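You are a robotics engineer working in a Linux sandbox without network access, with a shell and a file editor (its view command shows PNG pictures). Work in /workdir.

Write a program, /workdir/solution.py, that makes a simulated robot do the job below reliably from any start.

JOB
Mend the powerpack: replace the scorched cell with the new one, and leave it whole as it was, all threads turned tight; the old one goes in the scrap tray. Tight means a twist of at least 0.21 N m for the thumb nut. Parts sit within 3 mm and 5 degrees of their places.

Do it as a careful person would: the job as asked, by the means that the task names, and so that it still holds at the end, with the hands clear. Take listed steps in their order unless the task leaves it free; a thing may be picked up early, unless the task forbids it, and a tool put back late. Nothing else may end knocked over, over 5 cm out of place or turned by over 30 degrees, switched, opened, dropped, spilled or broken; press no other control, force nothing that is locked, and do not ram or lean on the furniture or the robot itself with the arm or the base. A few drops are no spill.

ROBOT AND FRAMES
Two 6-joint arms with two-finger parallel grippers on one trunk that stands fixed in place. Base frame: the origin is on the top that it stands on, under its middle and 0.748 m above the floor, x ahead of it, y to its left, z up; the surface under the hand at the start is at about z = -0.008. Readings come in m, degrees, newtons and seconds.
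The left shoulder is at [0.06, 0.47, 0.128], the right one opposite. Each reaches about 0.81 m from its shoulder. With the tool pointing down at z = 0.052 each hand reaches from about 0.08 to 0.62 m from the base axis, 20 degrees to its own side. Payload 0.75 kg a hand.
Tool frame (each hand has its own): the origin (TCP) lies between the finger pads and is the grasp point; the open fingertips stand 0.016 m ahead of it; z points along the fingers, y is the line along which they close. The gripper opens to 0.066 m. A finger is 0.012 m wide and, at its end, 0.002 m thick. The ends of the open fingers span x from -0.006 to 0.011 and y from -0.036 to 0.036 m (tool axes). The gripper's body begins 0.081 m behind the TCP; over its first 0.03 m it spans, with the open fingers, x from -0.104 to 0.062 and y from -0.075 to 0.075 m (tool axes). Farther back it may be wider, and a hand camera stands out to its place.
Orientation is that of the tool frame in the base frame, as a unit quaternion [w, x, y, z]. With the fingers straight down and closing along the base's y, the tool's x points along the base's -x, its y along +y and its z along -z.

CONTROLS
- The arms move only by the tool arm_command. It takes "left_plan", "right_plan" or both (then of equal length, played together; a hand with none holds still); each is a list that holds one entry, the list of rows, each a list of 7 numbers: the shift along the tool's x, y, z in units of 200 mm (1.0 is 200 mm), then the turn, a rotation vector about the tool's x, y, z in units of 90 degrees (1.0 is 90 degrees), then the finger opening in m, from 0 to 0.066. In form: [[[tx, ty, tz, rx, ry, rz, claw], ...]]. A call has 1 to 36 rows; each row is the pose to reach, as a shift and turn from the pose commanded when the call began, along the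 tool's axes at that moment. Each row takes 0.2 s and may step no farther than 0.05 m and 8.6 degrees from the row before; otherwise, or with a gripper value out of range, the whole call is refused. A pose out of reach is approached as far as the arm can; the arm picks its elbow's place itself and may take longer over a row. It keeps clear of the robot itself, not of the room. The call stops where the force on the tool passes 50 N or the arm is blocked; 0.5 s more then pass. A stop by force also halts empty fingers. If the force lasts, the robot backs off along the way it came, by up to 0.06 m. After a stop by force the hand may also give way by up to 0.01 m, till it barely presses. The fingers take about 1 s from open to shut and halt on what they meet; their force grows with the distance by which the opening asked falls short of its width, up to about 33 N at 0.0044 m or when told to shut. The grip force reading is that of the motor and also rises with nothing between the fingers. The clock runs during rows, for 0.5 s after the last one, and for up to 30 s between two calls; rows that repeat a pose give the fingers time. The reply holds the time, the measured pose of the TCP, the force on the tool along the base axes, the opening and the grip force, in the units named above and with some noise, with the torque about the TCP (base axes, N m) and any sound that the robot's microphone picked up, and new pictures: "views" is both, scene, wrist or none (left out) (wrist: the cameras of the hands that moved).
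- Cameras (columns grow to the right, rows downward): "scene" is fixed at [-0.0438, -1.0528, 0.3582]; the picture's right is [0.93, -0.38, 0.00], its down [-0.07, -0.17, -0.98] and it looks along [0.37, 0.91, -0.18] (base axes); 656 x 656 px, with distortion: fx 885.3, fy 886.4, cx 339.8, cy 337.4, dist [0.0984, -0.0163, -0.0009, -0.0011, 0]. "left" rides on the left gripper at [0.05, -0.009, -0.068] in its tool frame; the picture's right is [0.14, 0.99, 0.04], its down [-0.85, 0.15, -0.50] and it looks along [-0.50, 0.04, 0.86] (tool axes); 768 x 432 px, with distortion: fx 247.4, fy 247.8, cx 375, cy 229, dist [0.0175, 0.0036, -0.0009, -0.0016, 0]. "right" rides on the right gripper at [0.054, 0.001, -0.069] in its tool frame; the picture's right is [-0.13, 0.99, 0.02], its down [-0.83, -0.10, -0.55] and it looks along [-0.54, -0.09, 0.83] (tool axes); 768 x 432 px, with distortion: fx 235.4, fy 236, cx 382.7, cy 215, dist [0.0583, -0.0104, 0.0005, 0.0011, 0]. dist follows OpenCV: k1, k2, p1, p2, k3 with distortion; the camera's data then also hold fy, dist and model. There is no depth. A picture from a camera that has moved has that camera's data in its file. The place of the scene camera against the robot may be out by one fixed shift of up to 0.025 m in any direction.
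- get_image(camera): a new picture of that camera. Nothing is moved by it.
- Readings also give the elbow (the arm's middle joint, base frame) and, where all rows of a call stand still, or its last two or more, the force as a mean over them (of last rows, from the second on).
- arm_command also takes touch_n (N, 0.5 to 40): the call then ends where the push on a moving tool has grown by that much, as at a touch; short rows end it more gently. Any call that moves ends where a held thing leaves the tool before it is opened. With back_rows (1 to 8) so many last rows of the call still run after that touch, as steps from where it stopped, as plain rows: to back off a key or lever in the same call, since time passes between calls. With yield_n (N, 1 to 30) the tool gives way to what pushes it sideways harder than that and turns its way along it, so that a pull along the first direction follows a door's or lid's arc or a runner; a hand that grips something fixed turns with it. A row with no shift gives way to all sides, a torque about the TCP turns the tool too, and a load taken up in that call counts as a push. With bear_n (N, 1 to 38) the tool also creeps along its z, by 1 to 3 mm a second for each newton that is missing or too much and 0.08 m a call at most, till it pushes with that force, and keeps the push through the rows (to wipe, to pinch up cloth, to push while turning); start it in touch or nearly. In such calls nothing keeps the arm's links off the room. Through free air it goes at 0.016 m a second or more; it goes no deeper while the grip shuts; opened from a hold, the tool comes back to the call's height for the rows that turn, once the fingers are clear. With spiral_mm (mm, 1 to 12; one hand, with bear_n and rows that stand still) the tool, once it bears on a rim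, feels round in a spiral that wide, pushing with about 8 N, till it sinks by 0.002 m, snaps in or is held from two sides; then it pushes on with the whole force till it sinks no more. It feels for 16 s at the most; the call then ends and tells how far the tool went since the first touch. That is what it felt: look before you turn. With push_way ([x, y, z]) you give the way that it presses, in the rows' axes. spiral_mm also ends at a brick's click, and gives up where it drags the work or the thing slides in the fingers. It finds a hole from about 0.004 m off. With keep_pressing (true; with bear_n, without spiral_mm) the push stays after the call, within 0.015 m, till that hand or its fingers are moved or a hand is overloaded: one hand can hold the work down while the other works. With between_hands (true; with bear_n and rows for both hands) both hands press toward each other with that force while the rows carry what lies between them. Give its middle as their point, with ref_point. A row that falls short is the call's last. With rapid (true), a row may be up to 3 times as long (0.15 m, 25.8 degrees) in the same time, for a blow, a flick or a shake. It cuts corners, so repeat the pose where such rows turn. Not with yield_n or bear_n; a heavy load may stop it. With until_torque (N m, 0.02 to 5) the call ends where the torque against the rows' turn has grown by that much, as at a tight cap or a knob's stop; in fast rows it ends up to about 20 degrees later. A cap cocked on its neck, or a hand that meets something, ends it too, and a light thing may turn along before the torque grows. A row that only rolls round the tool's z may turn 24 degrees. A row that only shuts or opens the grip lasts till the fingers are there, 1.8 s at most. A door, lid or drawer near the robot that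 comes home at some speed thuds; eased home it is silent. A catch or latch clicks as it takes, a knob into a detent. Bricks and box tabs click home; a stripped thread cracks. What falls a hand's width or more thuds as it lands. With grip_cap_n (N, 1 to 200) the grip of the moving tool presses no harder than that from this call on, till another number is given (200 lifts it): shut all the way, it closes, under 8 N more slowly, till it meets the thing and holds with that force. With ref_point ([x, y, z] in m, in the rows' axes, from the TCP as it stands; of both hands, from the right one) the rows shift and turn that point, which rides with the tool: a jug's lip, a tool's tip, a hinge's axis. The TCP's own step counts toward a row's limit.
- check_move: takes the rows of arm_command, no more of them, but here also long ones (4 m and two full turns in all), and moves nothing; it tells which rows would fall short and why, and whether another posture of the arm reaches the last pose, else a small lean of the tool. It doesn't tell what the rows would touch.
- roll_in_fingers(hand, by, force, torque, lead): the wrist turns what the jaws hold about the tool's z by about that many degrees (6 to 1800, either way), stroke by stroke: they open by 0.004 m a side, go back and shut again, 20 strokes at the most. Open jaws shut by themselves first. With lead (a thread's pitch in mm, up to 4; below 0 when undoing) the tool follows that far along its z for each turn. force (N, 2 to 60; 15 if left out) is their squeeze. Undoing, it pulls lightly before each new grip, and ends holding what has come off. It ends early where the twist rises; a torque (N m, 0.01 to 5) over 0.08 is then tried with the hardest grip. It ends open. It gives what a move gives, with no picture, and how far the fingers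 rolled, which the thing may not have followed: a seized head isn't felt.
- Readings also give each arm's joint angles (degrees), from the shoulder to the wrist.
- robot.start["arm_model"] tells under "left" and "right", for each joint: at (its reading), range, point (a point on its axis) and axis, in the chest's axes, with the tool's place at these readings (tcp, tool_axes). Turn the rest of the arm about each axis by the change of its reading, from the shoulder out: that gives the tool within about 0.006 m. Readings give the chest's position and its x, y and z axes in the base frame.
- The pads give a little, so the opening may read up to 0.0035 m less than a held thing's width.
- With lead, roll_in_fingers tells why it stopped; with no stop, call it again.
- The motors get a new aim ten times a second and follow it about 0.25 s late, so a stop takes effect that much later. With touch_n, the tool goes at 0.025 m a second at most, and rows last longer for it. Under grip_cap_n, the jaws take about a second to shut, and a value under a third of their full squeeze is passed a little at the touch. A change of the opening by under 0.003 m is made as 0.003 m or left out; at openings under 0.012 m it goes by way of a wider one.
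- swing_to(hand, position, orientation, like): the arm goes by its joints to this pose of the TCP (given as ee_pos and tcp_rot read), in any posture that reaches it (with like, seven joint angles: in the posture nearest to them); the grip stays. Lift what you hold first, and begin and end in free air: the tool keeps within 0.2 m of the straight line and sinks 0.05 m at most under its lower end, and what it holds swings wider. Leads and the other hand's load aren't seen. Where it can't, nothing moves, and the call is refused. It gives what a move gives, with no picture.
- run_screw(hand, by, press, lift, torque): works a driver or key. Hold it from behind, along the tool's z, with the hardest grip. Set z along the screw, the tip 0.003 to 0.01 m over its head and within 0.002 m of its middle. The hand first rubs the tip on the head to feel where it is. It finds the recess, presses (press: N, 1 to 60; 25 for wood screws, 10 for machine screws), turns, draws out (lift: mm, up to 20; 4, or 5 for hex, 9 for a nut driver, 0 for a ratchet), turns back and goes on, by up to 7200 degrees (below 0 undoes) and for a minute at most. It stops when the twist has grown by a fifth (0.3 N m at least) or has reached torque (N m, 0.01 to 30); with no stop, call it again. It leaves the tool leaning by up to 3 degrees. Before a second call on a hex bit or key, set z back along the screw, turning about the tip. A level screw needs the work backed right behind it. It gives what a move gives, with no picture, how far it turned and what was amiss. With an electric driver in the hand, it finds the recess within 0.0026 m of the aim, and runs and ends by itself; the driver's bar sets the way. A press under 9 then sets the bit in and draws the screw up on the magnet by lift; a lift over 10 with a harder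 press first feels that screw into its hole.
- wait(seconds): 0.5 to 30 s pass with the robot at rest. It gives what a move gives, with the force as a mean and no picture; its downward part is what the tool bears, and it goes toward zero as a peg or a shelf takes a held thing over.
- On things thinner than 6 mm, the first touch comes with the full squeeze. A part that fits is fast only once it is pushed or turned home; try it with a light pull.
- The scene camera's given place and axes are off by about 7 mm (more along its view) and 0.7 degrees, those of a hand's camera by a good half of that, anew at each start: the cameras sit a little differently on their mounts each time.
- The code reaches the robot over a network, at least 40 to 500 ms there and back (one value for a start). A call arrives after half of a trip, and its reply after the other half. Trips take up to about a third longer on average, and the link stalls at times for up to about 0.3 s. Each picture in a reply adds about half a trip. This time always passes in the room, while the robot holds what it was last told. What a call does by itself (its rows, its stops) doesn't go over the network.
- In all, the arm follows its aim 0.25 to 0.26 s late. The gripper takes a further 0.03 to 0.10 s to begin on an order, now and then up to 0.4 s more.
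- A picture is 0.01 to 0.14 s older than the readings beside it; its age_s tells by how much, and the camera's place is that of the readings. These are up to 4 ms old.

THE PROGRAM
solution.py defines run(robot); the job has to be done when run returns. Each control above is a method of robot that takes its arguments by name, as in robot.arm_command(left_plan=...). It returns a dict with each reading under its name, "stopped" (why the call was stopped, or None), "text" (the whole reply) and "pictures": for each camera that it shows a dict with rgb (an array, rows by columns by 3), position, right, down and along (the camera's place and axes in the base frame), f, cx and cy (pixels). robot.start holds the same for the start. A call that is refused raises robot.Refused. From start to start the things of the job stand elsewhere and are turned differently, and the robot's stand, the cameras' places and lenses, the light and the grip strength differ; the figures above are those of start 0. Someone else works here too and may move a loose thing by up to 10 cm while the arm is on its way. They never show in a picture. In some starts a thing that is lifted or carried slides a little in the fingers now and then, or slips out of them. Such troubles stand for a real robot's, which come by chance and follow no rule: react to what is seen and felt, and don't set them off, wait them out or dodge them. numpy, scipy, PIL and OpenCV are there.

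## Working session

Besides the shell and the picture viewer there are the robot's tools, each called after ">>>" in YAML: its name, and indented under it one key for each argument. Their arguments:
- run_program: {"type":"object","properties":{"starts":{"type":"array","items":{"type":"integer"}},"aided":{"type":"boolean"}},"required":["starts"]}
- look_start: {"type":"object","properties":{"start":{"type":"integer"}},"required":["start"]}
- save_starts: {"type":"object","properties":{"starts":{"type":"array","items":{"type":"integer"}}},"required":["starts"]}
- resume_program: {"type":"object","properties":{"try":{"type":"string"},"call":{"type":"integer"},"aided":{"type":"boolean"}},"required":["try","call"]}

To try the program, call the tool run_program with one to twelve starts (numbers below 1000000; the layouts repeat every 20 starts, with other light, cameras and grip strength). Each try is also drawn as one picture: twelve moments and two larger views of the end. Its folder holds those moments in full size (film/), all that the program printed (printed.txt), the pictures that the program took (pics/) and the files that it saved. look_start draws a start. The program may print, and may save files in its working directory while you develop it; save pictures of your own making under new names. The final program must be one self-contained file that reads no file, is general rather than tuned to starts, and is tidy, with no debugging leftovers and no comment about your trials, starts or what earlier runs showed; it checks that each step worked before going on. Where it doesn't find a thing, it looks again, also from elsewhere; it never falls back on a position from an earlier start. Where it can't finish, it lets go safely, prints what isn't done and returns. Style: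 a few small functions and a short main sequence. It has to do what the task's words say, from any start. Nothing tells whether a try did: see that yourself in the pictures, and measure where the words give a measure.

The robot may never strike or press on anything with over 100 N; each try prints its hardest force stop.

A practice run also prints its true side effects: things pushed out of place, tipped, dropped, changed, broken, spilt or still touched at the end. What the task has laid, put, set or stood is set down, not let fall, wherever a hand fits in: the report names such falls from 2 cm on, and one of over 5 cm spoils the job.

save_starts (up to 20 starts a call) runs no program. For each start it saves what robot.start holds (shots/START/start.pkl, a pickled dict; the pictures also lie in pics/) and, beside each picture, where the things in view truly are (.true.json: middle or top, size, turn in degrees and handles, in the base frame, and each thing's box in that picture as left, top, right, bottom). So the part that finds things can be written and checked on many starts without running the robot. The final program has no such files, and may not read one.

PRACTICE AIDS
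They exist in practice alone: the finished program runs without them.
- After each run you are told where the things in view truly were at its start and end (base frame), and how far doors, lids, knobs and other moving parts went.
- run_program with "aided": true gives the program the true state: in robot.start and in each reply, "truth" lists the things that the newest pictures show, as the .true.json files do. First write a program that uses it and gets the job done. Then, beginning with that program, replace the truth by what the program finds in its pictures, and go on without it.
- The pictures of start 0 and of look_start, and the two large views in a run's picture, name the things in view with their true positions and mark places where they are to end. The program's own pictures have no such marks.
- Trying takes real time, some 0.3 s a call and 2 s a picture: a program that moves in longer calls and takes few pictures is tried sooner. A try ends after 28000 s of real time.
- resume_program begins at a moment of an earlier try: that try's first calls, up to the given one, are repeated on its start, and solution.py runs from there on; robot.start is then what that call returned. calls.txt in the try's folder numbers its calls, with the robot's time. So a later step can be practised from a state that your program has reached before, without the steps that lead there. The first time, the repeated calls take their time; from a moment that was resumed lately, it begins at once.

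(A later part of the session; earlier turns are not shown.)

```bash
cd /workdir; cat src/50_bench.py src/55_survey.py
```

```text
# ---------------------------------------------------------------- the bench

ROOM = 0.022
DETOURS = lattice((0, 0.06, 0.12), (0, 1.2, -1.2, 2.4, -2.4), (0, 0.03, 0.06, 0.1, 0.15, -0.05),
                  (0, 0.03, 0.06, 0.1), (0, 0.4, -0.4))
HAND = MM * np.vstack([lattice(*map(np.linspace, *box)) for box in (  # corners and counts of points
    ((-25, -75, -110), (25, 75, -77), (4, 10, 2)), ((-35, -35, -220), (35, 35, -140), (2, 2, 3)),
    ((-104, -22, -145), (-45, 22, -95), (4, 3, 2)), ((40, -15, -80), (62, 15, -56), (2, 2, 2)),
    ((-20, -60, -55), (26, 60, -36), (3, 7, 2)), ((-12, -38, -15), (16, 38, -15), (2, 5, 1)),
    ((-3, -24, 0), (11, 24, 15), (2, 3, 2)))])
SPREADING = np.sign(HAND) * (0, 1, 0) * (HAND[:, 2:] > -0.056)  # how they move as the fingers open past 44 mm


def roomiest(options, room, enough=ROOM):
    """The first of the options that has room enough, or else the one with the most."""
    best, choice = 2 * MM, None
    for option in options:
        gap = room(option)
        if gap >= enough:
            return option
        if gap > best:
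            best, choice = gap, option
    if choice is None:
        raise Trouble("there is no room for the hand")
    return choice


def least(gaps):
    """The least of the gaps, not looking past the first that is shut."""
    smallest = np.inf
    for gap in gaps:
        smallest = min(smallest, gap)
        if gap < 2 * MM:
            break
    return smallest


def most(gaps):
    """The greatest of the gaps, not looking past the first that is wide enough."""
    greatest = 0
    for gap in gaps:
        greatest = max(greatest, gap)
        if gap >= ROOM:
            break
    return greatest


def hold_on(part, lean=0.0, place=0, turn=0.0, roll=0.0):
    """The hand's pose in the frame of the part that it holds; rolled to the side, it holds it edgewise."""
    height, out = (part.pinch.edge, part.edges[:, 1].max() - 8 * MM) if roll else (part.pinch.height, 0)
    pinch = pose(np.array([part.pinch.places[place], 0, height]) * part.size * MM, (roll, 0, 0))
    return pinch @ down((0, 0, out), turn, lean) @ flat((-1 if part.kind == "nut" else -3) * MM, 0, -8 * MM)


def all_holds(part):
    """The holds on a part as it lies, those first that bring it nearest to standing."""
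    if part.pinch.symmetry > 1:
        return [hold_on(part, lean) for lean in np.radians([25, 0, -25, 45, -45, 90, -90, 135, -135])]
    leans, rolls = np.radians([0, 25, -25, 45, -45, 180]), np.radians([0, 90, -90] if part.pinch.edge else [0])
    ways = product(range(len(part.pinch.places)), leans, (0, np.pi), rolls)
    holds = [hold_on(part, lean, place, *rest) for place, lean, *rest in ways]
    return [hold for hold in holds if abs((part.T @ hold)[2, 1]) < 0.72 and abs(part.extent(hold).mean()) < 2 * MM]


def underside(T):
    """The height of the lowest point of a hand, the fingers' ends aside."""
    return carry(T, HAND[HAND[:, 2] < -0.04])[:, 2].min()


def attitude(part, hold):
    """How a part is laid down from that hold: on its foot, or as near to that as the hand can lean."""
    x, y, z = -hold[:3, 2]
    if part.pinch.symmetry > 1:
        tilts = [pose(turn=(0, -np.sign(x) * np.pi / 2 * (z < 0.5), 0)) @ pose(-part.filling().mean(0))]
    else:
        roll, limits = np.arctan2(y, z), np.radians([62, 57, 45, 30] if part.kind == "handle" else [45, 30])
        tilts = [pose(turn=(roll - np.clip(roll, -limit, limit), 0, 0)) for limit in limits]
    return max((flat(z=-part.foot(T)) @ T for T in tilts), key=lambda T: min(underside(T @ hold), 5 * MM))


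class Bench:
    """The arms, the known things on the table, and a map of all else that stands there."""

    def __init__(self, robot):
        self.arms = self.left, self.right = Arm(robot, "left", 0), Arm(robot, "right", 25 * DEG)
        self.pack, self.tray, self.new, self.old = Pack(), Body("tray"), Body("cell"), None
        self.things, self.fixtures, self.snags, self.clutter, self.origin = [], [], [], None, None

    @property
    def table(self):
        return self.pack.T[2, 3] if self.origin is None else self.origin[2, 3]

    def others(self, *bodies):
        return [thing for thing in self.things if thing not in bodies]

    def nearest(self, place, favourite=None):
        return min(self.arms, key=lambda arm: abs(norm(place - arm.shoulder) - 0.35) - 0.15 * (arm is favourite))

    def stands(self, thing):
        return tilt_of(thing.T) < DEG and thing.T[2, 3] < self.table + 6 * MM

    def attach(self, part):
        self.things.remove(part)
        self.pack.stack(self.pack.parts + [part])

    def detach(self, part, astray=False):
        self.things.append(part)
        self.pack.stack([other for other in self.pack.parts if other is not part])
        part.free, part.astray = 0.0, astray

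    def carve(self, views):
        """Map the clutter: space is free where two views show bare table through it."""
        feet = [flat(*(arm.shoulder + arm.errors[6:9])[:2]) for arm in self.arms]
        self.fixtures = [Body("mast", pose(self.right.errors[6:9] / 2))] + [Body("arm's foot", T) for T in feet]
        ground = lattice(*AXES[:2], [self.table])
        heights = np.full((len(views), len(ground)), 1.0)
        for (view, height), z in product(zip(views, heights), AXES[2][28::-2]):
            free = view.read(view.bare, ground + (0, 0, z)) > 0.9
            free[free] = view.shows(ground[free] + (0, 0, z), self.things[1:] + self.fixtures[:1])
            height[free] = z
        heights = np.sort(heights, axis=0)[1]
        for thing in self.things + self.fixtures:
            box = thing.filling((2, 2, 2), 0.025)
            heights[((thing.local(ground) > box[0]) & (thing.local(ground) < box[-1])).all(1)] = 0
        heights = heights.reshape(len(AXES[0]), -1)
        heights = np.minimum(heights, np.maximum(grey_opening(heights, 3), 0.08))  # thin spikes are mere blind spots
        heights = np.pad(heights[1:-1, 1:-1], 1, constant_values=1)
        self.clutter = distance_transform_edt(AXES[2] >= heights[..., None], VOXEL) - VOXEL / 2

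    def room(self, points, *skip):
        """How near each point comes to anything that stands on the table."""
        voxels = voxel(points - (0, 0, self.table))
        return np.min([map_coordinates(self.clutter, voxels.T, order=1, mode="nearest").T]
                      + [thing.distance(points) for thing in self.others(*skip) + self.fixtures], axis=0)

    def open_ground(self):
        """The map of the places on the table that loose parts can get to."""
        places = lattice(*AXES[:2], [0]).reshape(len(AXES[0]), -1, 3)
        off_robot = np.min([fixture.distance(places) for fixture in self.fixtures], axis=0) > 0
        return np.uint8(off_robot & (distance_transform_edt(self.clutter[..., 3] < 0, VOXEL) < 0.03))

    def floor_room(self, thing, T):
        footprint = carry(T, thing.filling((12, 3, 2), 0) * thing.size)
        return self.room(np.r_[footprint, footprint * (1, 1, 0) + (0, 0, self.table + 0.028)], thing).min()

    def hand_room(self, arm, T, *skip, spread=0.0):
        """The room round the hand at T; it counts as less near the ends of the arm's reach."""
        wrist = arm.wrist(T)
        spare = ROOM + min(1.3 * (REACH - norm(wrist)), 2 * (norm(wrist[:2]) - NEAR)) + MM
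        if spare <= 0 or underside(T) < self.table + 3 * MM or arm.joints(T, 8 * DEG) is None:
            return 0
        if any(norm(carry(T, HAND) - carry(snag, HAND), axis=1).max() < 0.015 for snag in self.snags):
            spare = min(spare, 2.1 * MM)
        return min(spare, self.room(carry(T, HAND + spread * SPREADING), *skip).min())

    def access(self, arm, hold, part, T, *skip):
        """The hand's room to hold the part at T, and T turned for it, facing away from the shoulder if it can."""
        count, best = part.pinch.symmetry, (0, T)
        spread = min(part.edges[:, 1].max() * part.size + 11 * MM, OPEN / 2) - 22 * MM
        options = [T @ flat(yaw=2 * np.pi * k / count) for k in range(count)]
        for option in sorted(options, key=lambda option: (option @ hold)[:2, 0] @ (T[:2, 3] - arm.shoulder[:2])):
            if best[0] < ROOM and (count == 1 or abs((option @ hold)[2, 1]) < 0.15):
                gap = self.hand_room(arm, option @ hold, part, *skip, spread=spread * (count == 1))
                best = (gap, option) if gap > best[0] else best
        return best

    def spot(self, part, users, tilt=np.eye(4)):
        """A free place for the part, well away from the pack, that suits each pair of arm and hold."""
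        yaws = [0] if part.pinch.symmetry > 1 and tilt_of(tilt) < DEG else np.radians(range(-180, 180, 30))
        limit = 0.495 if part.pinch.symmetry > 1 else 0.535  # over a round part, the hand needs room to turn
        places = lattice(np.arange(0.04, 0.6, 0.02), np.arange(-0.44, limit, 0.01), [self.table], yaws)
        for arm, hold in users:
            radii, leeway = norm(places[:, :2] - arm.shoulder[:2], axis=1), 0.2 * norm((tilt @ hold)[:2, 2])
            places = places[(radii > 0.24 - leeway) & (radii < 0.47 + 0.05 * len(users) + leeway)]
        places = places[np.argsort(0.12 * np.abs(places[:, 3]) - places[:, 1] + 0.5 * np.abs(places[:, 0] - 0.42))]

        def gaps(T):
            yield self.floor_room(part, T) / (2.5 if tilt_of(tilt) > DEG else 1)
            yield from (self.access(*user, part, T)[0] for user in users)

        T = roomiest((flat(*place) @ tilt for place in places), lambda T: least(gaps(T)))
        return self.access(*users[0], part, T)[1]

    def travel(self, arm, goal):
        self.park(*(other for other in self.arms if other is not arm))
        self.swing(arm, goal)

    def swing(self, arm, goal):
        """Rise, swing across by the lowest way that is clear, and come down to the goal."""
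        start, points = arm.hand, HAND
        if arm.load:
            points = np.r_[HAND, carry(arm.grip, arm.load.filling((10, 3, 3), 0) * arm.load.size - (0, 0, 0.012))]

        def across(first, last, radius):
            ends = (start, first, REACH), (start, first, radius), (goal, last, radius), (goal, last, REACH)
            return [arm.aloft(*end) for end in ends]

        def ease(way):
            path = across(*way)
            if any(q is None for q in path):
                return 0
            path = [q for a, b in zip(path, path[1:]) for q in np.linspace(a, b, int(norm(a - b) / 0.07) + 1)]
            swept = np.array([carry(arm.true(q), points) for q in path])
            gaps = np.minimum(self.room(swept, arm.load), swept[..., 2] - self.table + 0.01).min(1)
            return 1 / (1 + (np.maximum(1 - gaps / ROOM, 0) ** 2).sum())

        ends = np.array([start[2, 3], goal[2, 3]])
        slopes = [(*np.maximum(ends + 0.025, z), REACH) for z in np.arange(ends.min(), ends.max(), 0.03) if arm.load]
        heights = np.arange(ends.max(), max(ends.max() + MM, 0.35), 0.03)
        way = roomiest(slopes + [(z, z, radius) for radius in (REACH, 0.36, 0.28) for z in heights], ease, 0.99)
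        up, back = ([arm.aloft(T, z) for z in np.arange(T[2, 3], top, 0.03)[1:]] for T, top in zip((start, goal), way))
        arm.follow([q for q in up + across(*way) + back[::-1] + [arm.solve(goal)] if q is not None])

    def park(self, *arms):
        for arm in arms:
            rest = down(arm.out(0, 0.25, 0.3))
            if norm(gap_between(arm.hand, rest)[:3]) > 0.04:
                self.swing(arm, rest)

    def view(self, arm, point, yaw, height=0.11, lean=0.0):
        """Look at the point from above, facing along yaw, from as near as there is room."""
        def detour(back, veer, draw, rise, turn):
            T = down(point, yaw + veer + turn, lean) @ flat(height / 4 + back, 0, -height)
            return arm.within(T, T[2, 3] + rise, norm(arm.wrist(T)[:2]) - draw)

        def room(option):
            sight = unit(carry(inv(option @ arm.mount), point)) @ (0, -0.2, 0.98)
            return min(self.hand_room(arm, option), ROOM + 0.05 * (sight - 0.9))

        self.travel(arm, roomiest(map(detour, *DETOURS.T), room))
        if arm.claw < OPEN and not arm.load:
            arm.set_claw(OPEN)
        return arm.look()


# ---------------------------------------------------------------- finding things

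SWEEP = np.array([(0.32, turn, 90, -12) for turn in (-5, 15, 35, 55, 75)]
                 + [(0.25, 90, 90, 0), (0.32, 75, 30, 15), (0.32, 75, -25, 20), (0.32, 50, 20, 20), (0.32, 30, 0, 0)])
CLOSE_UPS = np.radians([(0, 0), (60, 10), (110, -10), (150, 0), (30, -15), (0, 20), (-40, 15), (-80, -5), (-140, 0)])


def sweep(arm):
    """Pictures from high above the table; each time from slightly different places."""
    views = []
    for radius, turn, facing, lean in SWEEP * (CHANCE.uniform(0.97, 1.08), DEG, DEG, DEG):
        arm.follow([arm.solve(down(arm.out(turn, radius, 0.32), arm.inward * (turn + facing), lean))])
        views.append(arm.look())
    arm.follow([arm.solve(down(arm.out(0, 0.25, 0.3)))])
    place_camera(arm, views[::2])
    arm.table_colour = table_colour(views)
    return views


def discover(bench, body, views):
    """Put the body where most of the views agree that it stands."""
    found = []
    for view in views:
        body.T = flat(0.3, -0.05, bench.table)
        found.append((find([view], body, bench.things, 0.4), body.T))
    votes = [sum(score for score, other in found if apart(T, other) < 0.02) + own for own, T in found]
    if max(votes) < 1:
        raise Trouble(f"the {body.kind} is not to be seen")
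    body.T = level(found[np.argmax(votes)][1], bench.table)
    bench.things.append(body)


def survey(bench):
    """Calibrate both arms on the pack, find the tray and the new cell, and map the rest."""
    left, right, pack = bench.left, bench.right, bench.pack
    for arm in bench.arms:
        arm.anchor()
        arm.follow([arm.solve(T) for T in (arm.within(arm.hand, 0.32, 0.3), down(arm.out(0, 0.25, 0.3)))])
    rights, lefts = sweep(right), sweep(left)
    pack.T, bench.things = flat(0.3, 0.05), [pack]

    def calibrate_both(*rounds):
        for (arm, views), afresh in product([(left, lefts), (right, rights)], rounds):
            calibrate(arm, pack, views, arm is left, afresh)
        return [*map(left.place, lefts), *map(right.place, rights)]

    bench.carve(calibrate_both(True, False))
    top = pack.world((0, 0, 0.1))
    lefts += [bench.view(left, top, left.bearing(top) + turn, 0.13, lean) for turn, lean in CLOSE_UPS]
    views = calibrate_both(False)
    pack.T = pack.T @ flat(yaw=np.pi * (np.cos(yaw_of(pack.T) - left.bearing(top)) < 0))
    for part in pack.parts + [bench.new]:
        part.size, part.floor = pack.size, bench.table
    for body in (bench.tray, bench.new):
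        discover(bench, body, views)
    bench.carve(views)
    for part in pack.parts + [bench.new]:
        part.ground = bench.open_ground()
    bench.origin = pack.T


def seek(bench, body):
    """Look for a thing from three sides, at its last place and round about; a part may have tumbled."""
    hints = [bench.pack.seat(body) @ flat(z=z) for z in (0, 7 * MM)] if body.home else []
    others, near, shift = bench.others(body), True, 0
    for sure in np.linspace(0.45, 0.33, 8):
        last, point = body.T, np.r_[body.middle[:2] + shift, bench.table + 0.02]
        arm, (height, radius) = bench.nearest(point), (0.13, 0.15) if near else (0.22, 0.35)
        views = [bench.view(arm, point, arm.bearing(point) + turn, height) for turn in (-1.7, 0, 1.7)]
        score = (find_tumbled if body.kind not in ("pack", "tray") else find)(views, body, others, radius, hints=hints)
        centred = near and norm((body.middle - point)[:2]) < 0.06
        if centred and score > sure:
            return lay_to_rest(bench, body)
        near = score > 0.33 and not centred
        body.T, shift = (body.T, 0) if near else (last, CHANCE.uniform(-0.12, 0.12, 2))
    raise Trouble(f"the {body.kind} is not to be seen")


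def lay_to_rest(bench, body):
    """Tidy the pose of a thing that has been found: level or on its side, on the table or in its seat."""
    body.astray = False
    if tilt_of(body.T) < 5 * DEG:
        body.T = upright(body)
    elif body.pinch.symmetry > 1 and tilt_of(body.T) < 165 * DEG:
        body.T = body.T @ flat(yaw=np.arctan2(body.T[2, 1], body.T[2, 0]))
    gap = body.foot(body.T) - bench.table
    body.T = flat(z=-gap * (gap < 4 * MM)) @ body.T
    if body.home and bench.pack.seats(body):
        bench.attach(body)
        raise Trouble(f"the {body.kind} lies in its seat")


def locate(bench, arm, body):
    """Look at a thing from close by; if it is not at its place, seek it."""
    for _ in range(4):
        sought, others = body.astray, bench.others(body)
        if sought:
            seek(bench, body)
        if not bench.stands(body):
            return
        body.T = last = level(body.T, bench.table)
        top = body.world(body.filling().max(0) * (0, 0, 0.8))
        if body is bench.tray:
            views = [bench.view(arm, top, arm.bearing(top))]
        else:
            views = [bench.view(arm, top, yaw_of(bench.access(arm, hold_on(body, arm.lean), body, last)[1]))]
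        seen = match(views, body, around(last), others, STANDING) if sought else find(views, body, others)
        body.T = upright(body)
        body.astray = not seen or apart(body.T, last) > 0.018
        if not body.astray:
            return
    raise Trouble(f"the {body.kind} is not to be seen")


def upright(body):
    """The body's pose without the tilt that a fit leaves, its top kept in place."""
    top = flat(z=body.filling().max(0)[2] * body.size)
    return level(body.T @ top) @ inv(top)


def find_scorched(bench):
    """The one cell of the pack whose sleeve is not green."""
    pack, arm = bench.pack, bench.left
    locate(bench, arm, pack)
    middle = pack.world((0, 0, 0.06))
    for side in ENDS:
        view = bench.view(arm, middle, yaw_of(pack.T) + side * np.pi / 2)
        shares = [view.colour_share(Body("cell", pack.seat(cell), pack.size)) for cell in pack.cells]
        least, next_least = sorted(shares)[:2]
        if least < 0.5 * next_least:
            return pack.cells[np.argmin(shares)]
    raise Trouble("no scorched cell is to be seen")
```

```bash
cd /workdir; cat src/60_skills.py
```

```text
# ---------------------------------------------------------------- handling

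IN_SEAT = np.array([2 * MM, 2 * MM, 1.5 * MM, 0.5 * DEG, 0.5 * DEG, 10 * DEG])
STROKE = 315 * DEG
BEARING, TIGHT = 0.18, 0.29  # twists as the wrist reads them, with about 0.05 N m of its own friction
HOLD_DOWN = 22.0


def aim_in_seat(bench, view, part):
    """Correct the pose of a part on the pack by the view."""
    last, pack, nut = part.T, copy(bench.pack), part.kind == "nut"
    pack.stack([other for other in pack.parts if other is not part])
    shifts = lattice([0], [0], (0, 3 * MM, 6 * MM), (0, 0.4))[:6 if nut else 1]
    guesses = [guess for shift in shifts for guess in around(last @ flat(*shift), 1.5 * MM)]
    if not match([view], part, guesses, [pack], IN_SEAT) and nut:
        bench.detach(part, astray=True)
        raise Trouble("the nut is not to be seen on its stud")
    part.T = level(upright(part), last[2, 3] + 2 * MM if nut else None)


def aim_on_table(bench, view, part):
    """Correct the pose of a loose part by the view."""
    last, others = part.T, bench.others(part)
    if bench.stands(part):
        seen = find([view], part, others)
        part.T = upright(part)
    else:
        seen = match([view], part, around(last, 2 * MM), others, np.repeat([MM, 0.5 * DEG], 3), True)
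    part.astray = not seen
    if part.astray or apart(part.T, last) > 0.012:
        raise Trouble(f"the {part.kind} has moved")


def grasp(bench, arm, part, hold):
    """Come down on the part, after a last look, and shut the fingers on it."""
    last, pinch = part.T, part.pinch
    arm.span = np.ptp(part.extent(hold))
    drift = abs(twist(inv(last @ hold) @ arm.true(arm.hover(last @ hold, 0.015)))[1])  # the hand comes down in an arc
    arm.claw = arm.span + pinch.clearance * MM + 2 * drift
    bench.travel(arm, arm.true(arm.hover(last @ hold, 0.048)))
    (aim_in_seat if part in bench.pack.parts else aim_on_table)(bench, arm.look(), part)
    if pinch.symmetry > 1:
        spin = yaw_of(inv(part.T) @ last)
        part.T = part.T @ flat(yaw=spin - wrap(spin, np.pi / 4) * (part.kind == "nut"))
    goal = part.T @ hold
    arm.follow([arm.hover(goal, 0.04)])
    arm.settle(goal)
    part.astray = True
    arm.dip(goal)
    if arm.hand[2, 3] > goal[2, 3] + 7 * MM:
        bench.snags.append(goal)
        raise Trouble(f"the fingers do not get round the {part.kind}")
    arm.set_claw(0)
    if not arm.holds():
        raise Trouble(f"the fingers missed the {part.kind}")
    ghost = copy(part)
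    if part in bench.pack.layers and bench.stands(part):  # a plate that has moved along itself still comes between the fingers
        if find([arm.look()], ghost, bench.others(part)) and apart(ghost.T, part.T) > 0.012:
            raise Trouble(f"the {part.kind} has moved")
    part.astray = False


def check_load(arm, *others):
    """Make sure that the load is in the fingers, and see how it sits there; they centre and square it."""
    part = arm.load
    if not arm.holds():
        raise Trouble(f"the {part.kind} has slipped out")
    if abs(arm.grip[1, 1]) < 0.5:
        return None
    square = pose(turn=np.cross(arm.grip[:3, 1], (0, np.sign(arm.grip[1, 1]), 0))) @ arm.grip
    arm.grip = flat(y=-square[1, 3]) @ square
    view, lengthwise = arm.look(), 2 * MM if part.pinch.symmetry > 1 else 0.15 * MM
    slides = np.arange(0, part.filling(margin=7 * MM)[:, 2].max() - part.pinch.height * MM, 3 * MM)
    match([view], part, [flat(z=-slide) @ part.T for slide in slides], others,
          np.array([lengthwise, 0.3 * MM, 2 * MM, 0.5 * DEG, 1.5 * DEG, 0.3 * DEG]))
    arm.grip = inv(arm.hand) @ part.T
    return view


def lift(bench, arm):
    """Raise the load slowly, and clear of the studs if it is over the pack."""
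    part, pack = arm.load, bench.pack
    part.T = arm.hand @ arm.grip
    over = pack.distance(part.world(part.filling()) * (1, 1, 0)).min() < 0.012
    rise = bench.table + (STUD_TOP * pack.size + 20 if over else 40) * MM - part.foot(part.T)
    if rise > 0 and over and arm.joints(flat(z=rise) @ arm.hand) is not None:
        arm.slide(flat(z=rise) @ arm.hand)
    elif rise > 0:
        arm.follow([arm.hover(arm.hand, rise)], 0.008)
    check_load(arm)


def set_down(arm, T, tolerance):
    """Lower the load till it rests, and let go if that is at T's height."""
    goal = T @ inv(arm.grip)
    for depth in np.arange(0, tolerance, 4 * MM):
        arm.dip(flat(z=-depth) @ goal, press=PRESS)
        if arm.rests():
            break
    if not arm.rests() or abs(arm.hand[2, 3] - goal[2, 3]) > tolerance:
        raise Trouble(f"the {arm.load.kind} does not come to rest where it should")
    arm.load.T = flat(*(arm.hand - goal)[:2, 3]) @ T
    let_go(arm)


def let_go(arm):
    part, arm.load = arm.load, None
    arm.set_claw(max(arm.gap, arm.span) + (part.pinch.clearance if part else 10) * MM)


def lay(bench, arm, T):
    bench.travel(arm, arm.true(arm.hover(T @ inv(arm.grip), 0.04)))
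    check_load(arm)
    arm.follow([arm.hover(T @ inv(arm.grip), 0.03)])
    arm.load.astray = tilt_of(T) > DEG
    set_down(arm, T, 0.012)
    if abs(arm.hand[2, 1]) > 0.3:  # a finger lies under the part
        arm.slide(flat(*(-0.04 * unit(arm.hand[:2, 2])), 3 * MM) @ arm.hand)


def lay_aside(bench, arm, *users):
    """Lay the load on a free place, as near to standing as its hold allows."""
    part, hold = arm.load, inv(arm.grip)
    tilt = attitude(part, hold)
    users = [(user, inv(tilt) @ next_hold) for user, next_hold in users]
    if part.pinch.symmetry > 1 and tilt_of(tilt) > DEG:
        users = [(arm, hold_on(part, 45 * DEG))]
    lay(bench, arm, bench.spot(part, [(arm, hold), *users], tilt))


def at_seat(bench, part, way):
    """The part's pose in its seat, turned as the hand faces there: for a nut, ready to turn it that way."""
    T = bench.pack.seat(part)
    bearing = bench.left.bearing(T[:3, 3])
    roll = -way * 143 * DEG if part.kind == "nut" else wrap(yaw_of(T) + np.pi * (part.home[0] < 0) - bearing)
    return flat(*T[:3, 3], bearing + np.clip(roll, -167 * DEG, 167 * DEG))


def pick_up(bench, arm, hold, part):
    """Pick the part up from the table."""
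    part.T = bench.access(arm, hold, part, part.T)[1]
    grasp(bench, arm, part, hold)
    arm.load, arm.grip = part, inv(arm.hand) @ part.T
    lift(bench, arm)


def drag(bench, part, users):
    """Slide a low part under the shut fingertips to where one of the pairs of arm and hold has room for it."""
    column = part.middle + lattice([0], [0], np.arange(0.06, -0.02, -MM))
    top = column[part.distance(column).argmin()]
    hands = [down(top, yaw, lean) @ flat(-5 * MM, 0, -15.5 * MM)
             for lean, yaw in np.radians(lattice((0, 25, -25, 45), range(0, 360, 30)))]
    touches = [touch for touch in product(bench.arms, hands) if bench.hand_room(*touch, part) > 2 * MM]
    if top[2] > bench.table + 0.045 or not touches:
        raise Trouble(f"no hand gets at the {part.kind}")

    def touch_room(way, arm, T):
        return least(bench.hand_room(arm, flat(*way * share) @ T, part) for share in (1, 0.5, 0))

    def gaps(way):
        yield from (bench.floor_room(part, flat(*way * share) @ part.T) / share for share in (1, 0.7, 0.4))
        yield most(touch_room(way, *touch) for touch in touches)
        yield most(bench.access(*user, part, flat(*way) @ part.T)[0] for user in users)

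    way = roomiest(np.vstack([ring(length, corners=16) for length in (0.03, 0.06, 0.1)]), lambda way: least(gaps(way)))
    arm, T = roomiest(touches, lambda touch: touch_room(way, *touch))
    arm.claw = 0
    bench.travel(arm, arm.true(arm.hover(T, 0.04)))
    arm.settle(T)
    arm.dip(T, press=PRESS)
    part.T = flat(*way) @ part.T
    arm.follow([arm.solve(flat(*way * share, -5 * MM) @ arm.hand) for share in np.linspace(0, 1, 6)], 0.006)
    part.astray = not bench.stands(part)


def fetch(bench, arm, part):
    """Take the part; if it has tumbled or is out of the arm's reach, it is first set out by any hand and hold."""
    if part in bench.pack.parts:
        return take_out(bench, part)

    def room(user):
        return bench.access(*user, part, part.T)[0]

    plain = arm, hold_on(part, arm.lean)
    for enough in np.array([11, 5, 2.5, 2.5, 2.5]) * MM:
        locate(bench, bench.nearest(part.middle, arm), part)
        if bench.stands(part) and room(plain) > min(enough, ROOM / 3):
            return pick_up(bench, *plain, part)
        users = [(other, hold) for hold in all_holds(part) for other in bench.arms]
        if most(map(room, users)) > 2 * MM:
            helper, hold = roomiest(users, room, enough)
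            pick_up(bench, helper, hold, part)
            lay_aside(bench, helper, plain)
        else:
            drag(bench, part, users)
    raise Trouble(f"the {arm.side} hand cannot get at the {part.kind}")


def grasp_in_seat(bench, part, way):
    locate(bench, bench.left, bench.pack)
    part.T = at_seat(bench, part, way)
    grasp(bench, bench.left, part, hold_on(part))


def take_out(bench, part):
    """Take the part off the pack."""
    arm, pack = bench.left, bench.pack
    grasp_in_seat(bench, part, 1)
    if part in pack.nuts:
        unscrew(arm, part, pack.seat(part))
    bench.detach(part)
    arm.load, arm.grip = part, inv(arm.hand) @ part.T
    lift(bench, arm)


def stroke(arm, nut, turn, height, force=0.0):
    """Turn the nut that far, or as far as the wrist goes, and return the twist.

    The shoulder bears toward the height. The force presses the pack on the table, lest it turn along.
    """
    if np.sign(turn) * arm.aim[5] > STROKE / 2 - 8 * DEG:
        regrip(arm, np.sign(turn))
    if not arm.holds():
        raise Trouble("the nut has left the fingers")
    start = arm.steady(np.clip((arm.hand[2, 3] - height) / (1.5 * MM), -0.7, 1.6) * (not force))
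    turn = np.clip(start[5] + turn, -STROKE / 2, STROKE / 2) - start[5]
    aims = np.linspace(start, start + turn * ROLL, int(abs(turn) / (23 * DEG)) + 2)
    press = -force * arm.forward(arm.q)[1][2] / STIFFNESS
    nut.free += turn
    arm.play([start + press / 2] * bool(force) + [*(aims + press), aims[-1] + press])
    twist = abs(arm.reply[arm.side + "_wrist_torque"][2])
    if force:
        arm.play([aims[-1] + press / 2, aims[-1]])
    return twist


def regrip(arm, way):
    """Open, roll back by whole flats of the nut, and shut again."""
    back = list(np.linspace(arm.steady(), arm.steady() - way * STROKE * ROLL, 15))
    arm.play(back[:1] * 2 + back + back[-1:] * 2, [0, 0] + [arm.gap + 0.01] * 16 + [0])


def unscrew(arm, nut, seat):
    """Turn the gripped nut off its thread, the hand rising with it."""
    top = (seat @ hold_on(nut))[2, 3] + 7.5 * MM * nut.size
    if not any(stroke(arm, nut, 22 * DEG, top, HOLD_DOWN) < BEARING for _ in range(4)):
        raise Trouble("the nut does not come loose")
    for height in np.minimum(arm.hand[2, 3] + 0.9 * MM * np.arange(1, 11), top):
        stroke(arm, nut, STROKE, height)
    nut.T = flat(*arm.hand[:2, 3], seat[2, 3] + 7.5 * MM * nut.size, yaw_of(arm.hand) + np.pi)


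def tighten(arm, nut):
    """Screw the gripped nut down: by whole strokes while it is sure to run free, then feeling the twist."""
    height, twists = arm.hand[2, 3], [0]
    while twists[-1] < 1.5 * TIGHT and (min(twists[-2:]) < BEARING or np.mean(twists[-2:]) < TIGHT):
        if nut.free < -9 * STROKE or min(twists[-6:]) > BEARING:
            raise Trouble("the nut does not come tight")
        if twists[-1] < BEARING:
            twists.append(stroke(arm, nut, -max(nut.free, 18 * DEG), height))
        else:
            twists.append(stroke(arm, nut, -(12 if twists[-1] < TIGHT else 6) * DEG, height, HOLD_DOWN))
    let_go(arm)


def peck(arm, pack, entry, bores):
    """Set the load lightly on its guides, and tell which of its bores sink onto them."""
    goal, point = entry @ inv(arm.grip), carry(arm.grip, bores.mean(0))
    arm.follow([arm.hover(goal, 0.012)])
    arm.settle(goal, point)
    arm.dip(goal, point, PRESS * (0.8 if len(bores) > 1 else 1))
    check_load(arm, pack)
    return (carry(entry, bores) - carry(arm.load.T, bores))[:, 2] > 2.8 * MM


def enter(arm, pack, entry, bores):
    """Feel for the guides; each try that fails tells something of where they stand."""
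    errors = CHANCE.normal(size=(600, 4)) * (1.6 * MM, 1.6 * MM, 0, 0.7 * DEG * (len(bores) > 1))
    entries = [entry] + [entry @ flat(*error) for error in errors]
    places = np.array([carry(T, bores) for T in entries])
    fits = 0.03 + 0.85 * np.exp(-(norm(places[:, None] - places, axis=-1) / (1.3 * MM)) ** 4)
    odds, best = np.ones(len(entries)), 0
    for _ in range(12):
        sunk = peck(arm, pack, entries[best], bores)
        if sunk.all():
            return
        odds *= np.where(sunk, fits[best], 1 - fits[best]).prod(1)
        best = np.argmax(fits.prod(2) @ odds)
    raise Trouble(f"the {arm.load.kind} does not slip into place")


def aim_at_seat(bench, part):
    """Hold the load over its seat and return the seat's pose as it is seen from there."""
    arm, pack = bench.left, bench.pack
    over = flat(z=((STUD_TOP - part.home[1]) * pack.size + (45 if part in pack.nuts else 28)) * MM)
    bench.travel(arm, over @ at_seat(bench, part, -1) @ inv(arm.grip))
    view = check_load(arm)
    if part not in pack.layers:
        if not match([view], pack, around(pack.T, 1.5 * MM), [part], IN_SEAT * (0.25, 0.25, 1, 0.3, 0.3, 0.03)):
            raise Trouble("the pack has moved")
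        pack.T = upright(pack)
    if part in pack.nuts:  # the parts round its stud lie a little off, as their holes have play
        pack.T = level(pack.T, bench.table)
        stud = Body("stud", pack.seat(part), pack.size)
        match([view], stud, around(stud.T, MM), [part], IN_SEAT * (1, 1, 0.01, 0.1, 0.1, 0.01))
        pack.T = flat(*(stud.T - pack.seat(part))[:2, 3]) @ pack.T
    return at_seat(bench, part, -1)


def mount(bench, part):
    """Fetch the part and slip it into its seat; a nut is started on its thread."""
    arm, pack = bench.left, bench.pack
    locate(bench, arm, pack)
    fetch(bench, arm, part)
    seat = aim_at_seat(bench, part)
    depth, guide = 96 * (part.kind == "hood"), 27.5 if part.kind == "cell" else STUD_TOP
    bores = np.array([(x, 0, depth) for x in (STUDS if part in pack.layers else [0])]) * MM * pack.size
    entry = flat(z=(guide - depth - part.home[1]) * MM * pack.size) @ seat
    if part.kind in ("hood", "cell"):
        arm.settle(level(seat, arm.load.T[2, 3] - 5 * MM) @ inv(arm.grip), arm.grip[:3, 3])
        arm.slide(flat(z=0.02) @ entry @ inv(arm.grip))
    enter(arm, pack, entry, bores)
    if part not in pack.nuts:
        arm.slide(flat(z=8 * MM) @ seat @ inv(arm.grip))
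        set_down(arm, seat, 4.5 * MM)
    bench.attach(part)
    if part in pack.nuts:
        arm.load, part.free = None, 4.5 * STROKE
        stroke(arm, part, -STROKE, seat[2, 3])
        let_go(arm)


def free_hand(bench, arm):
    """After a mishap, lay aside what the hand still holds, or note where its load went astray."""
    if arm.load and arm.holds():
        lift(bench, arm)
        return lay_aside(bench, arm)
    if arm.load:
        arm.load.T, arm.load.astray = level(arm.hand @ arm.grip, bench.table), True
    if arm.claw == 0:
        let_go(arm)
```

```bash
cd /workdir; cat src/70_job.py; cat dev/tracing.py; cat dev/chaos.py
```

```text
# ---------------------------------------------------------------- the job

def work_place(bench):
    """The nearest place for the pack where the left hand has room to work on all of it."""
    arm, pack, ghost = bench.left, bench.pack, copy(bench)
    ghost.pack = copy(pack)
    reaches = [(pack.layers[3], 0, 0.17), (pack.layers[0], 0, 0), *product(pack.cells[::5], [0], (0.15, 0)),
               *product(pack.nuts, [0], [0.06]), *product(pack.nuts, np.linspace(-1, 1, 7), [0])]

    def room(T):
        ghost.pack.T = T
        hands = (flat(z=z) @ at_seat(ghost, part, way) @ hold_on(part) for part, way, z in reaches)
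        gap = least(bench.hand_room(arm, hand, pack) for hand in hands)
        return gap and min(gap, *(bench.floor_room(pack, between(pack.T, T, k / 4)) * (2 - k / 4) for k in range(1, 5)))

    shifts = lattice(0.02 * np.arange(-6, 7), 0.02 * np.arange(-4, 10), [0], 15 * DEG * np.arange(-4, 5))
    shifts = shifts[np.argsort(norm(shifts * (1, 1, 1, 0.08), axis=1))]
    return roomiest((flat(x, y) @ pack.T @ flat(yaw=turn) for x, y, _, turn in shifts), room)


def slide_pack(bench, T):
    """Slide the pack along the table, held by its sides; it is too heavy to be lifted."""
    arm, pack = bench.left, bench.pack
    for _ in range(4):
        locate(bench, arm, pack)
        if stride(pack.T, T) < 0.012:
            return
        grasp(bench, arm, pack, hold_on(pack))
        grip = inv(arm.hand) @ pack.T
        arm.haul(level(T, pack.T[2, 3]) @ inv(grip))
        pack.T = level(arm.hand @ grip, bench.table)
        let_go(arm)
    raise Trouble("the pack does not slide to its place")


def bring_pack_into_reach(bench):
    slide_pack(bench, work_place(bench))


def put_pack_back(bench):
    slide_pack(bench, bench.origin)


def take_off(bench, part, *helpers):
    place = bench.spot(part, [(arm, hold_on(part, arm.lean)) for arm in (bench.left, *helpers)])
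    fetch(bench, bench.left, part)
    lay(bench, bench.left, place)


def is_scrapped(bench, arm):
    for thing in (bench.tray, bench.old):
        locate(bench, bench.nearest(thing.middle, arm), thing)
    return (np.abs(bench.tray.local(bench.old.middle)[:2]) < (0.06, 0.042)).all()


def scrap_old_cell(bench):
    def in_tray(arm):
        floor, hold = level(bench.tray.T, bench.table + 3 * MM), hold_on(old, arm.lean)
        places = (bench.access(arm, hold, old, floor @ flat(x), bench.tray) for x in (0, 0.025, -0.025))
        return max(places, key=lambda place: min(place[0], ROOM))

    old = bench.old = bench.old or find_scorched(bench)
    old.kind = "old cell"
    arm = max(bench.arms, key=lambda arm: min(in_tray(arm)[0], ROOM))
    if old in bench.things and is_scrapped(bench, arm):
        return
    if arm is bench.right and old in bench.pack.parts:
        take_off(bench, old, arm)
    fetch(bench, arm, old)
    locate(bench, arm, bench.tray)
    lay(bench, arm, in_tray(arm)[1])
    if not is_scrapped(bench, arm):
        raise Trouble("the old cell is not in the tray")


def fit_new_cell(bench):
    bench.new.home = bench.old.home
    put_on(bench, bench.new)


def put_on(bench, part):
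    if part not in bench.pack.parts:
        mount(bench, part)
    if part in bench.pack.nuts:
        grasp_in_seat(bench, part, -1)
        tighten(bench.left, part)


def clear_hands(bench):
    bench.park(*bench.arms)


def attempt(bench, step, *parts):
    """Do a step, beginning it anew after a mishap; True once it has worked."""
    for _ in range(8):
        try:
            for arm in bench.arms:
                free_hand(bench, arm)
            step(bench, *parts)
            return True
        except (Trouble, ValueError, bench.left.robot.Refused) as trouble:
            print(f"{title(step, *parts)}: {trouble}")
    return False


def title(step, *parts):
    return " ".join(step.__name__.split("_") + [part.kind for part in parts])


def run(robot):
    bench = Bench(robot)
    nuts, layers = bench.pack.nuts, bench.pack.layers
    steps = [(survey,), (bring_pack_into_reach,),
             *[(take_off, part) for part in nuts + layers[::-1]],
             (scrap_old_cell,), (fit_new_cell,),
             *[(put_on, part) for part in layers + nuts[::-1]],
             (put_pack_back,)]
    while steps and attempt(bench, *steps[0]):
        del steps[0]
    attempt(bench, clear_hands)
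    if steps:
        print("Not done:", ", ".join(title(*step) for step in steps))
"""dev only: tracing wrapper round mend"""
import mend,pickle,numpy as np,cv2,os,time,functools,sys
from rec import Rec
from sv import draw
np.set_printoptions(precision=1,suppress=True,linewidth=250)
U=np.repeat([1e-3,np.pi/180],3);R=None;depth=[0]
def fmt(x):
    if isinstance(x,np.ndarray):return str(mend.twist(x)/U if x[2,2]>0 else np.r_[x[:3,3]*1e3,np.degrees(np.arctan2(-x[0,1],x[1,1]))]) if x.shape==(4,4) else str(x) if x.ndim==1 else '..'
    if isinstance(x,mend.Body):return x.kind
    if isinstance(x,mend.Arm):return x.side
    if isinstance(x,(float,np.floating)):return f'{x:.3f}'
    return str(x) if isinstance(x,(int,str,bool,np.bool_)) else ''
class Abort(Exception):pass
NT=[0,3]
def log(*a):R.log(' '*depth[0],*a)
def hook(owner,name,after=None,before=True):
    f=getattr(owner,name,None)
    if f is None:return
    @functools.wraps(f)
    def g(*a,**k):
        if before:log('>',name,*map(fmt,a),f't{R.t:.0f}')
        depth[0]+=1
        try:r=f(*a,**k)
        except mend.Trouble as e:
            if not hasattr(e,'told'):
                log('TROUBLE in',name,e);e.told=1
            raise
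        finally:depth[0]-=1
        if after:
            s=after(r,*a,**k)
            if s:log(name,s)
        return r
    setattr(owner,name,g)
NAMES={'pack':'base','old cell':'scorch','tray':'tray','nut':'nut'}
def truth(b):
    ts=[t for t in R.truth_now if NAMES.get(b.kind,b.kind) in t['name']]
    if not ts:return ''
    t=min(ts,key=lambda t:np.linalg.norm(t['centre'][:2]-b.middle[:2]))
    return f"err{(np.r_[b.middle[:2],b.foot(b.T)]-np.r_[t['centre'][:2],t['foot_top_z'][0]])*1e3} tilt{t['tilt']}"
def install(robot):
    global R
    R=Rec(robot);os.makedirs('ov',exist_ok=True);quiet=[0]
    look=mend.Arm.look
    def look2(a):
        v=look(a);v.n=R.npic;v.truth=R.truth_now
        pickle.dump(dict(table=v.table,T=v.T,q=v.q,gap=v.gap,hand=a.hand,side=a.side,truth=v.truth,pic={k:x for k,x in v.picture.items() if k!='rgb'},png=cv2.imencode('.png',v.picture['rgb'])[1]),open(f'ov/{v.n}.pkl','wb'));return v
    mend.Arm.look=look2
    match=mend.match
    def match2(vs,b,guesses,others,*a,**k):
        T0=b.T;s=match(vs,b,guesses,others,*a,**k)
        if k.get('strict') is False:return s
        for v in vs:
            if not hasattr(v,'im'):v.im=v.picture['rgb'].copy()
            if s or not quiet[0]:
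                draw(v.im,v,b,(0,255,0) if s else (255,0,255),others);cv2.imwrite(f'ov/{v.n}.jpg',v.im[:,:,::-1],[1,92])
            if not quiet[0]:
                with open(f'ov/{v.n}.pkl','ab') as f:pickle.dump((b,T0,guesses,others,a,k,s),f)
        if not quiet[0]:
            log('match',b.kind,f'{s:.2f} c{b.kind!="stud" and v.colour_share(b,others):.2f}','d',mend.twist(np.linalg.inv(T0)@b.T)/U,truth(b),f'mytilt{mend.tilt_of(b.T)/U[3]:.0f}'*(len(vs)>1))
        return s
    mend.match=match2
    for n in('calibrate','discover'):
        def mk(f):
            def g(*a,**k):
                quiet[0]=1
                try:return f(*a,**k)
                finally:quiet[0]=0
            return g
        setattr(mend,n,mk(getattr(mend,n)))
    hook(mend,'adjust',lambda r,a,p,s,m:f'{a.side} {r}',False)
    hook(mend,'calibrate',lambda r,a,p,*k:f'{a.errors[:6]/U[3]} {a.errors[6:12]*1e3} {a.errors[12:]/U[3]} s{p.size:.3f} {fmt(p.T)} {truth(p)} '+str([round(t["size"][0]/.22,3) for t in R.truth_now if 'base' in t['name']]),False)
    hook(mend,'discover',lambda r,B,b,v:f'{b.kind} {fmt(b.T)}',False)
    hook(mend,'place_camera',lambda r,a,v:f'{a.mount[:3,3]*1e3} given {(np.linalg.inv(a.read_pose(R.start))@mend.camera_pose(R.start["pictures"][a.side]))[:3,3]*1e3}',False)
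    err=lambda r,a,G,p=(0,0,0),*x,**k:f'{mend.gap_between(G@mend.pose(p),a.hand@mend.pose(p))/U} lag{(a.aim-a.q)[1]/U[3]:.2f}'
    hook(mend.Arm,'dip',err,False);hook(mend.Arm,'slide',err,False);hook(mend.Arm,'haul',err,False)
    def st(r,a,G,p=(0,0,0),*x,**k):return str(mend.gap_between(G@mend.pose(p),a.true(a.landing(G,p))@mend.pose(p))/U)
    hook(mend.Arm,'settle',st,False)
    hook(mend.Arm,'wiggle',lambda r,a:fmt(a.hand),False)
    hook(mend.Arm,'set_claw',lambda r,a,o:not o and f'gap {a.gap}',False)
    hook(mend.Bench,'spot',lambda r,*a:fmt(r),False)
    def cl(r,a,*x):
        G=a.grip@mend.flat(z=a.load.pinch.height*a.load.size/1e3);return f'x{G[0,3]*1e3:.1f} z{G[2,3]*1e3:.1f} pitch{G[0,2]/U[3]:.1f}'
    hook(mend,'check_load',cl,False)
    hook(mend,'find_scorched',lambda r,*a:str(r.home),False)
    hook(mend,'stroke',lambda r,a,n,t,*x,**k:f'{t/U[3]:.0f} tq {r} free {n.free/U[3]:.0f} {fmt(a.hand)} gap {a.gap} lag{(a.aim-a.q)[[1,5]]/U[3]}',False)
    hook(mend,'twist_home',lambda r,a,*x,**k:f'{r} {a.reply["left_wrist_torque"]} {fmt(a.hand)} gap {a.gap} lag{(a.aim-a.q)/U[3]}',False)
    for n in('seek','lay_aside','locate','grasp','lay','enter','lift','set_down'):hook(mend,n)
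    return R
def run(robot,resume=None,stop=99,skip=()):
    R=install(robot);att=mend.attempt;k=[-1];first=0
    if resume:
        first=resume[1];R.n,R.npic,bench=pickle.load(open(f'/workdir/runs/{resume[0]}/state{first}.pkl','rb'))
        for a in bench.arms:a.robot=R
        for b in bench.things+bench.pack.parts+bench.fixtures:
            b.stack(b.parts) if b.kind=='pack' else b.shape(mend.SHAPES[b.kind])
            if b.floor>-1:b.floor=bench.table
        B=mend.Bench;init=B.__init__;B.__init__=lambda s,r:s.__dict__.update(bench.__dict__)
    def attempt(bench,step,*a):
        k[0]+=1;NT[0]=0
        if k[0]<first or k[0] in skip:return True
        for x in bench.arms:x.robot=None
        if bench.clutter is not None:bench.clutter=bench.clutter.astype('float32')
        pickle.dump((R.n,R.npic,bench),open(f'state{k[0]}.pkl','wb'))
        for x in bench.arms:x.robot=R
        if k[0]>=stop:return True
        log('=== STEP',k[0],step.__name__,*map(fmt,a),f't{R.t:.0f} cpu{time.process_time():.0f}');return att(bench,step,*a)
    mend.attempt=attempt
    def say(*a):
        print(*a);log('SAID',*a);NT[0]+=1
        if NT[0]>NT[1]-2*(k[0]==0):raise Abort
    mend.print=say
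    try:mend.run(R)
    except Abort:print('dev abort')
    log('END',f't{R.t:.0f} cpu{time.process_time():.0f}')
"""dev only: open the fingers now and then while carrying, to practise the recovery"""
import tracing,mend,numpy as np,os
from tracing import log
ins=tracing.install
P={'nut':.3,'cell':.35,'old cell':.25,'handle':.35,'hood':.15,'board':.0,'pad':.1,'bar':.1}
def install(robot):
    R=ins(robot);rng=np.random.default_rng(int(os.getcwd().split('start')[-1]));tracing.NT[1]=5
    sw=mend.Bench.swing;pl=mend.Arm.play;on=[0];count={}
    def swing(B,a,g):
        on[0]=bool(a.load) and rng.random()<P[a.load.kind] and count.get(a.load.kind,0)<1+(a.load.kind=='nut') and sum(count.values())<4
        try:sw(B,a,g)
        finally:on[0]=0
    def play(a,aims,claws=None,**k):
        if not on[0]:return pl(a,aims,claws,**k)
        on[0]=0;n=rng.integers(1,len(aims));aims=aims[:n+3];count[a.load.kind]=count.get(a.load.kind,0)+1
        log('CHAOS',a.load.kind,tracing.fmt(a.true(aims[n])))
        pl(a,aims,[0]*n+[a.gap+.014]*(len(aims)-n));pl(a,aims[-1:]*3);a.set_claw(0)
        raise mend.Stopped('practice drop')
    mend.Bench.swing,mend.Arm.play=swing,play
    return R
tracing.install=install
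```

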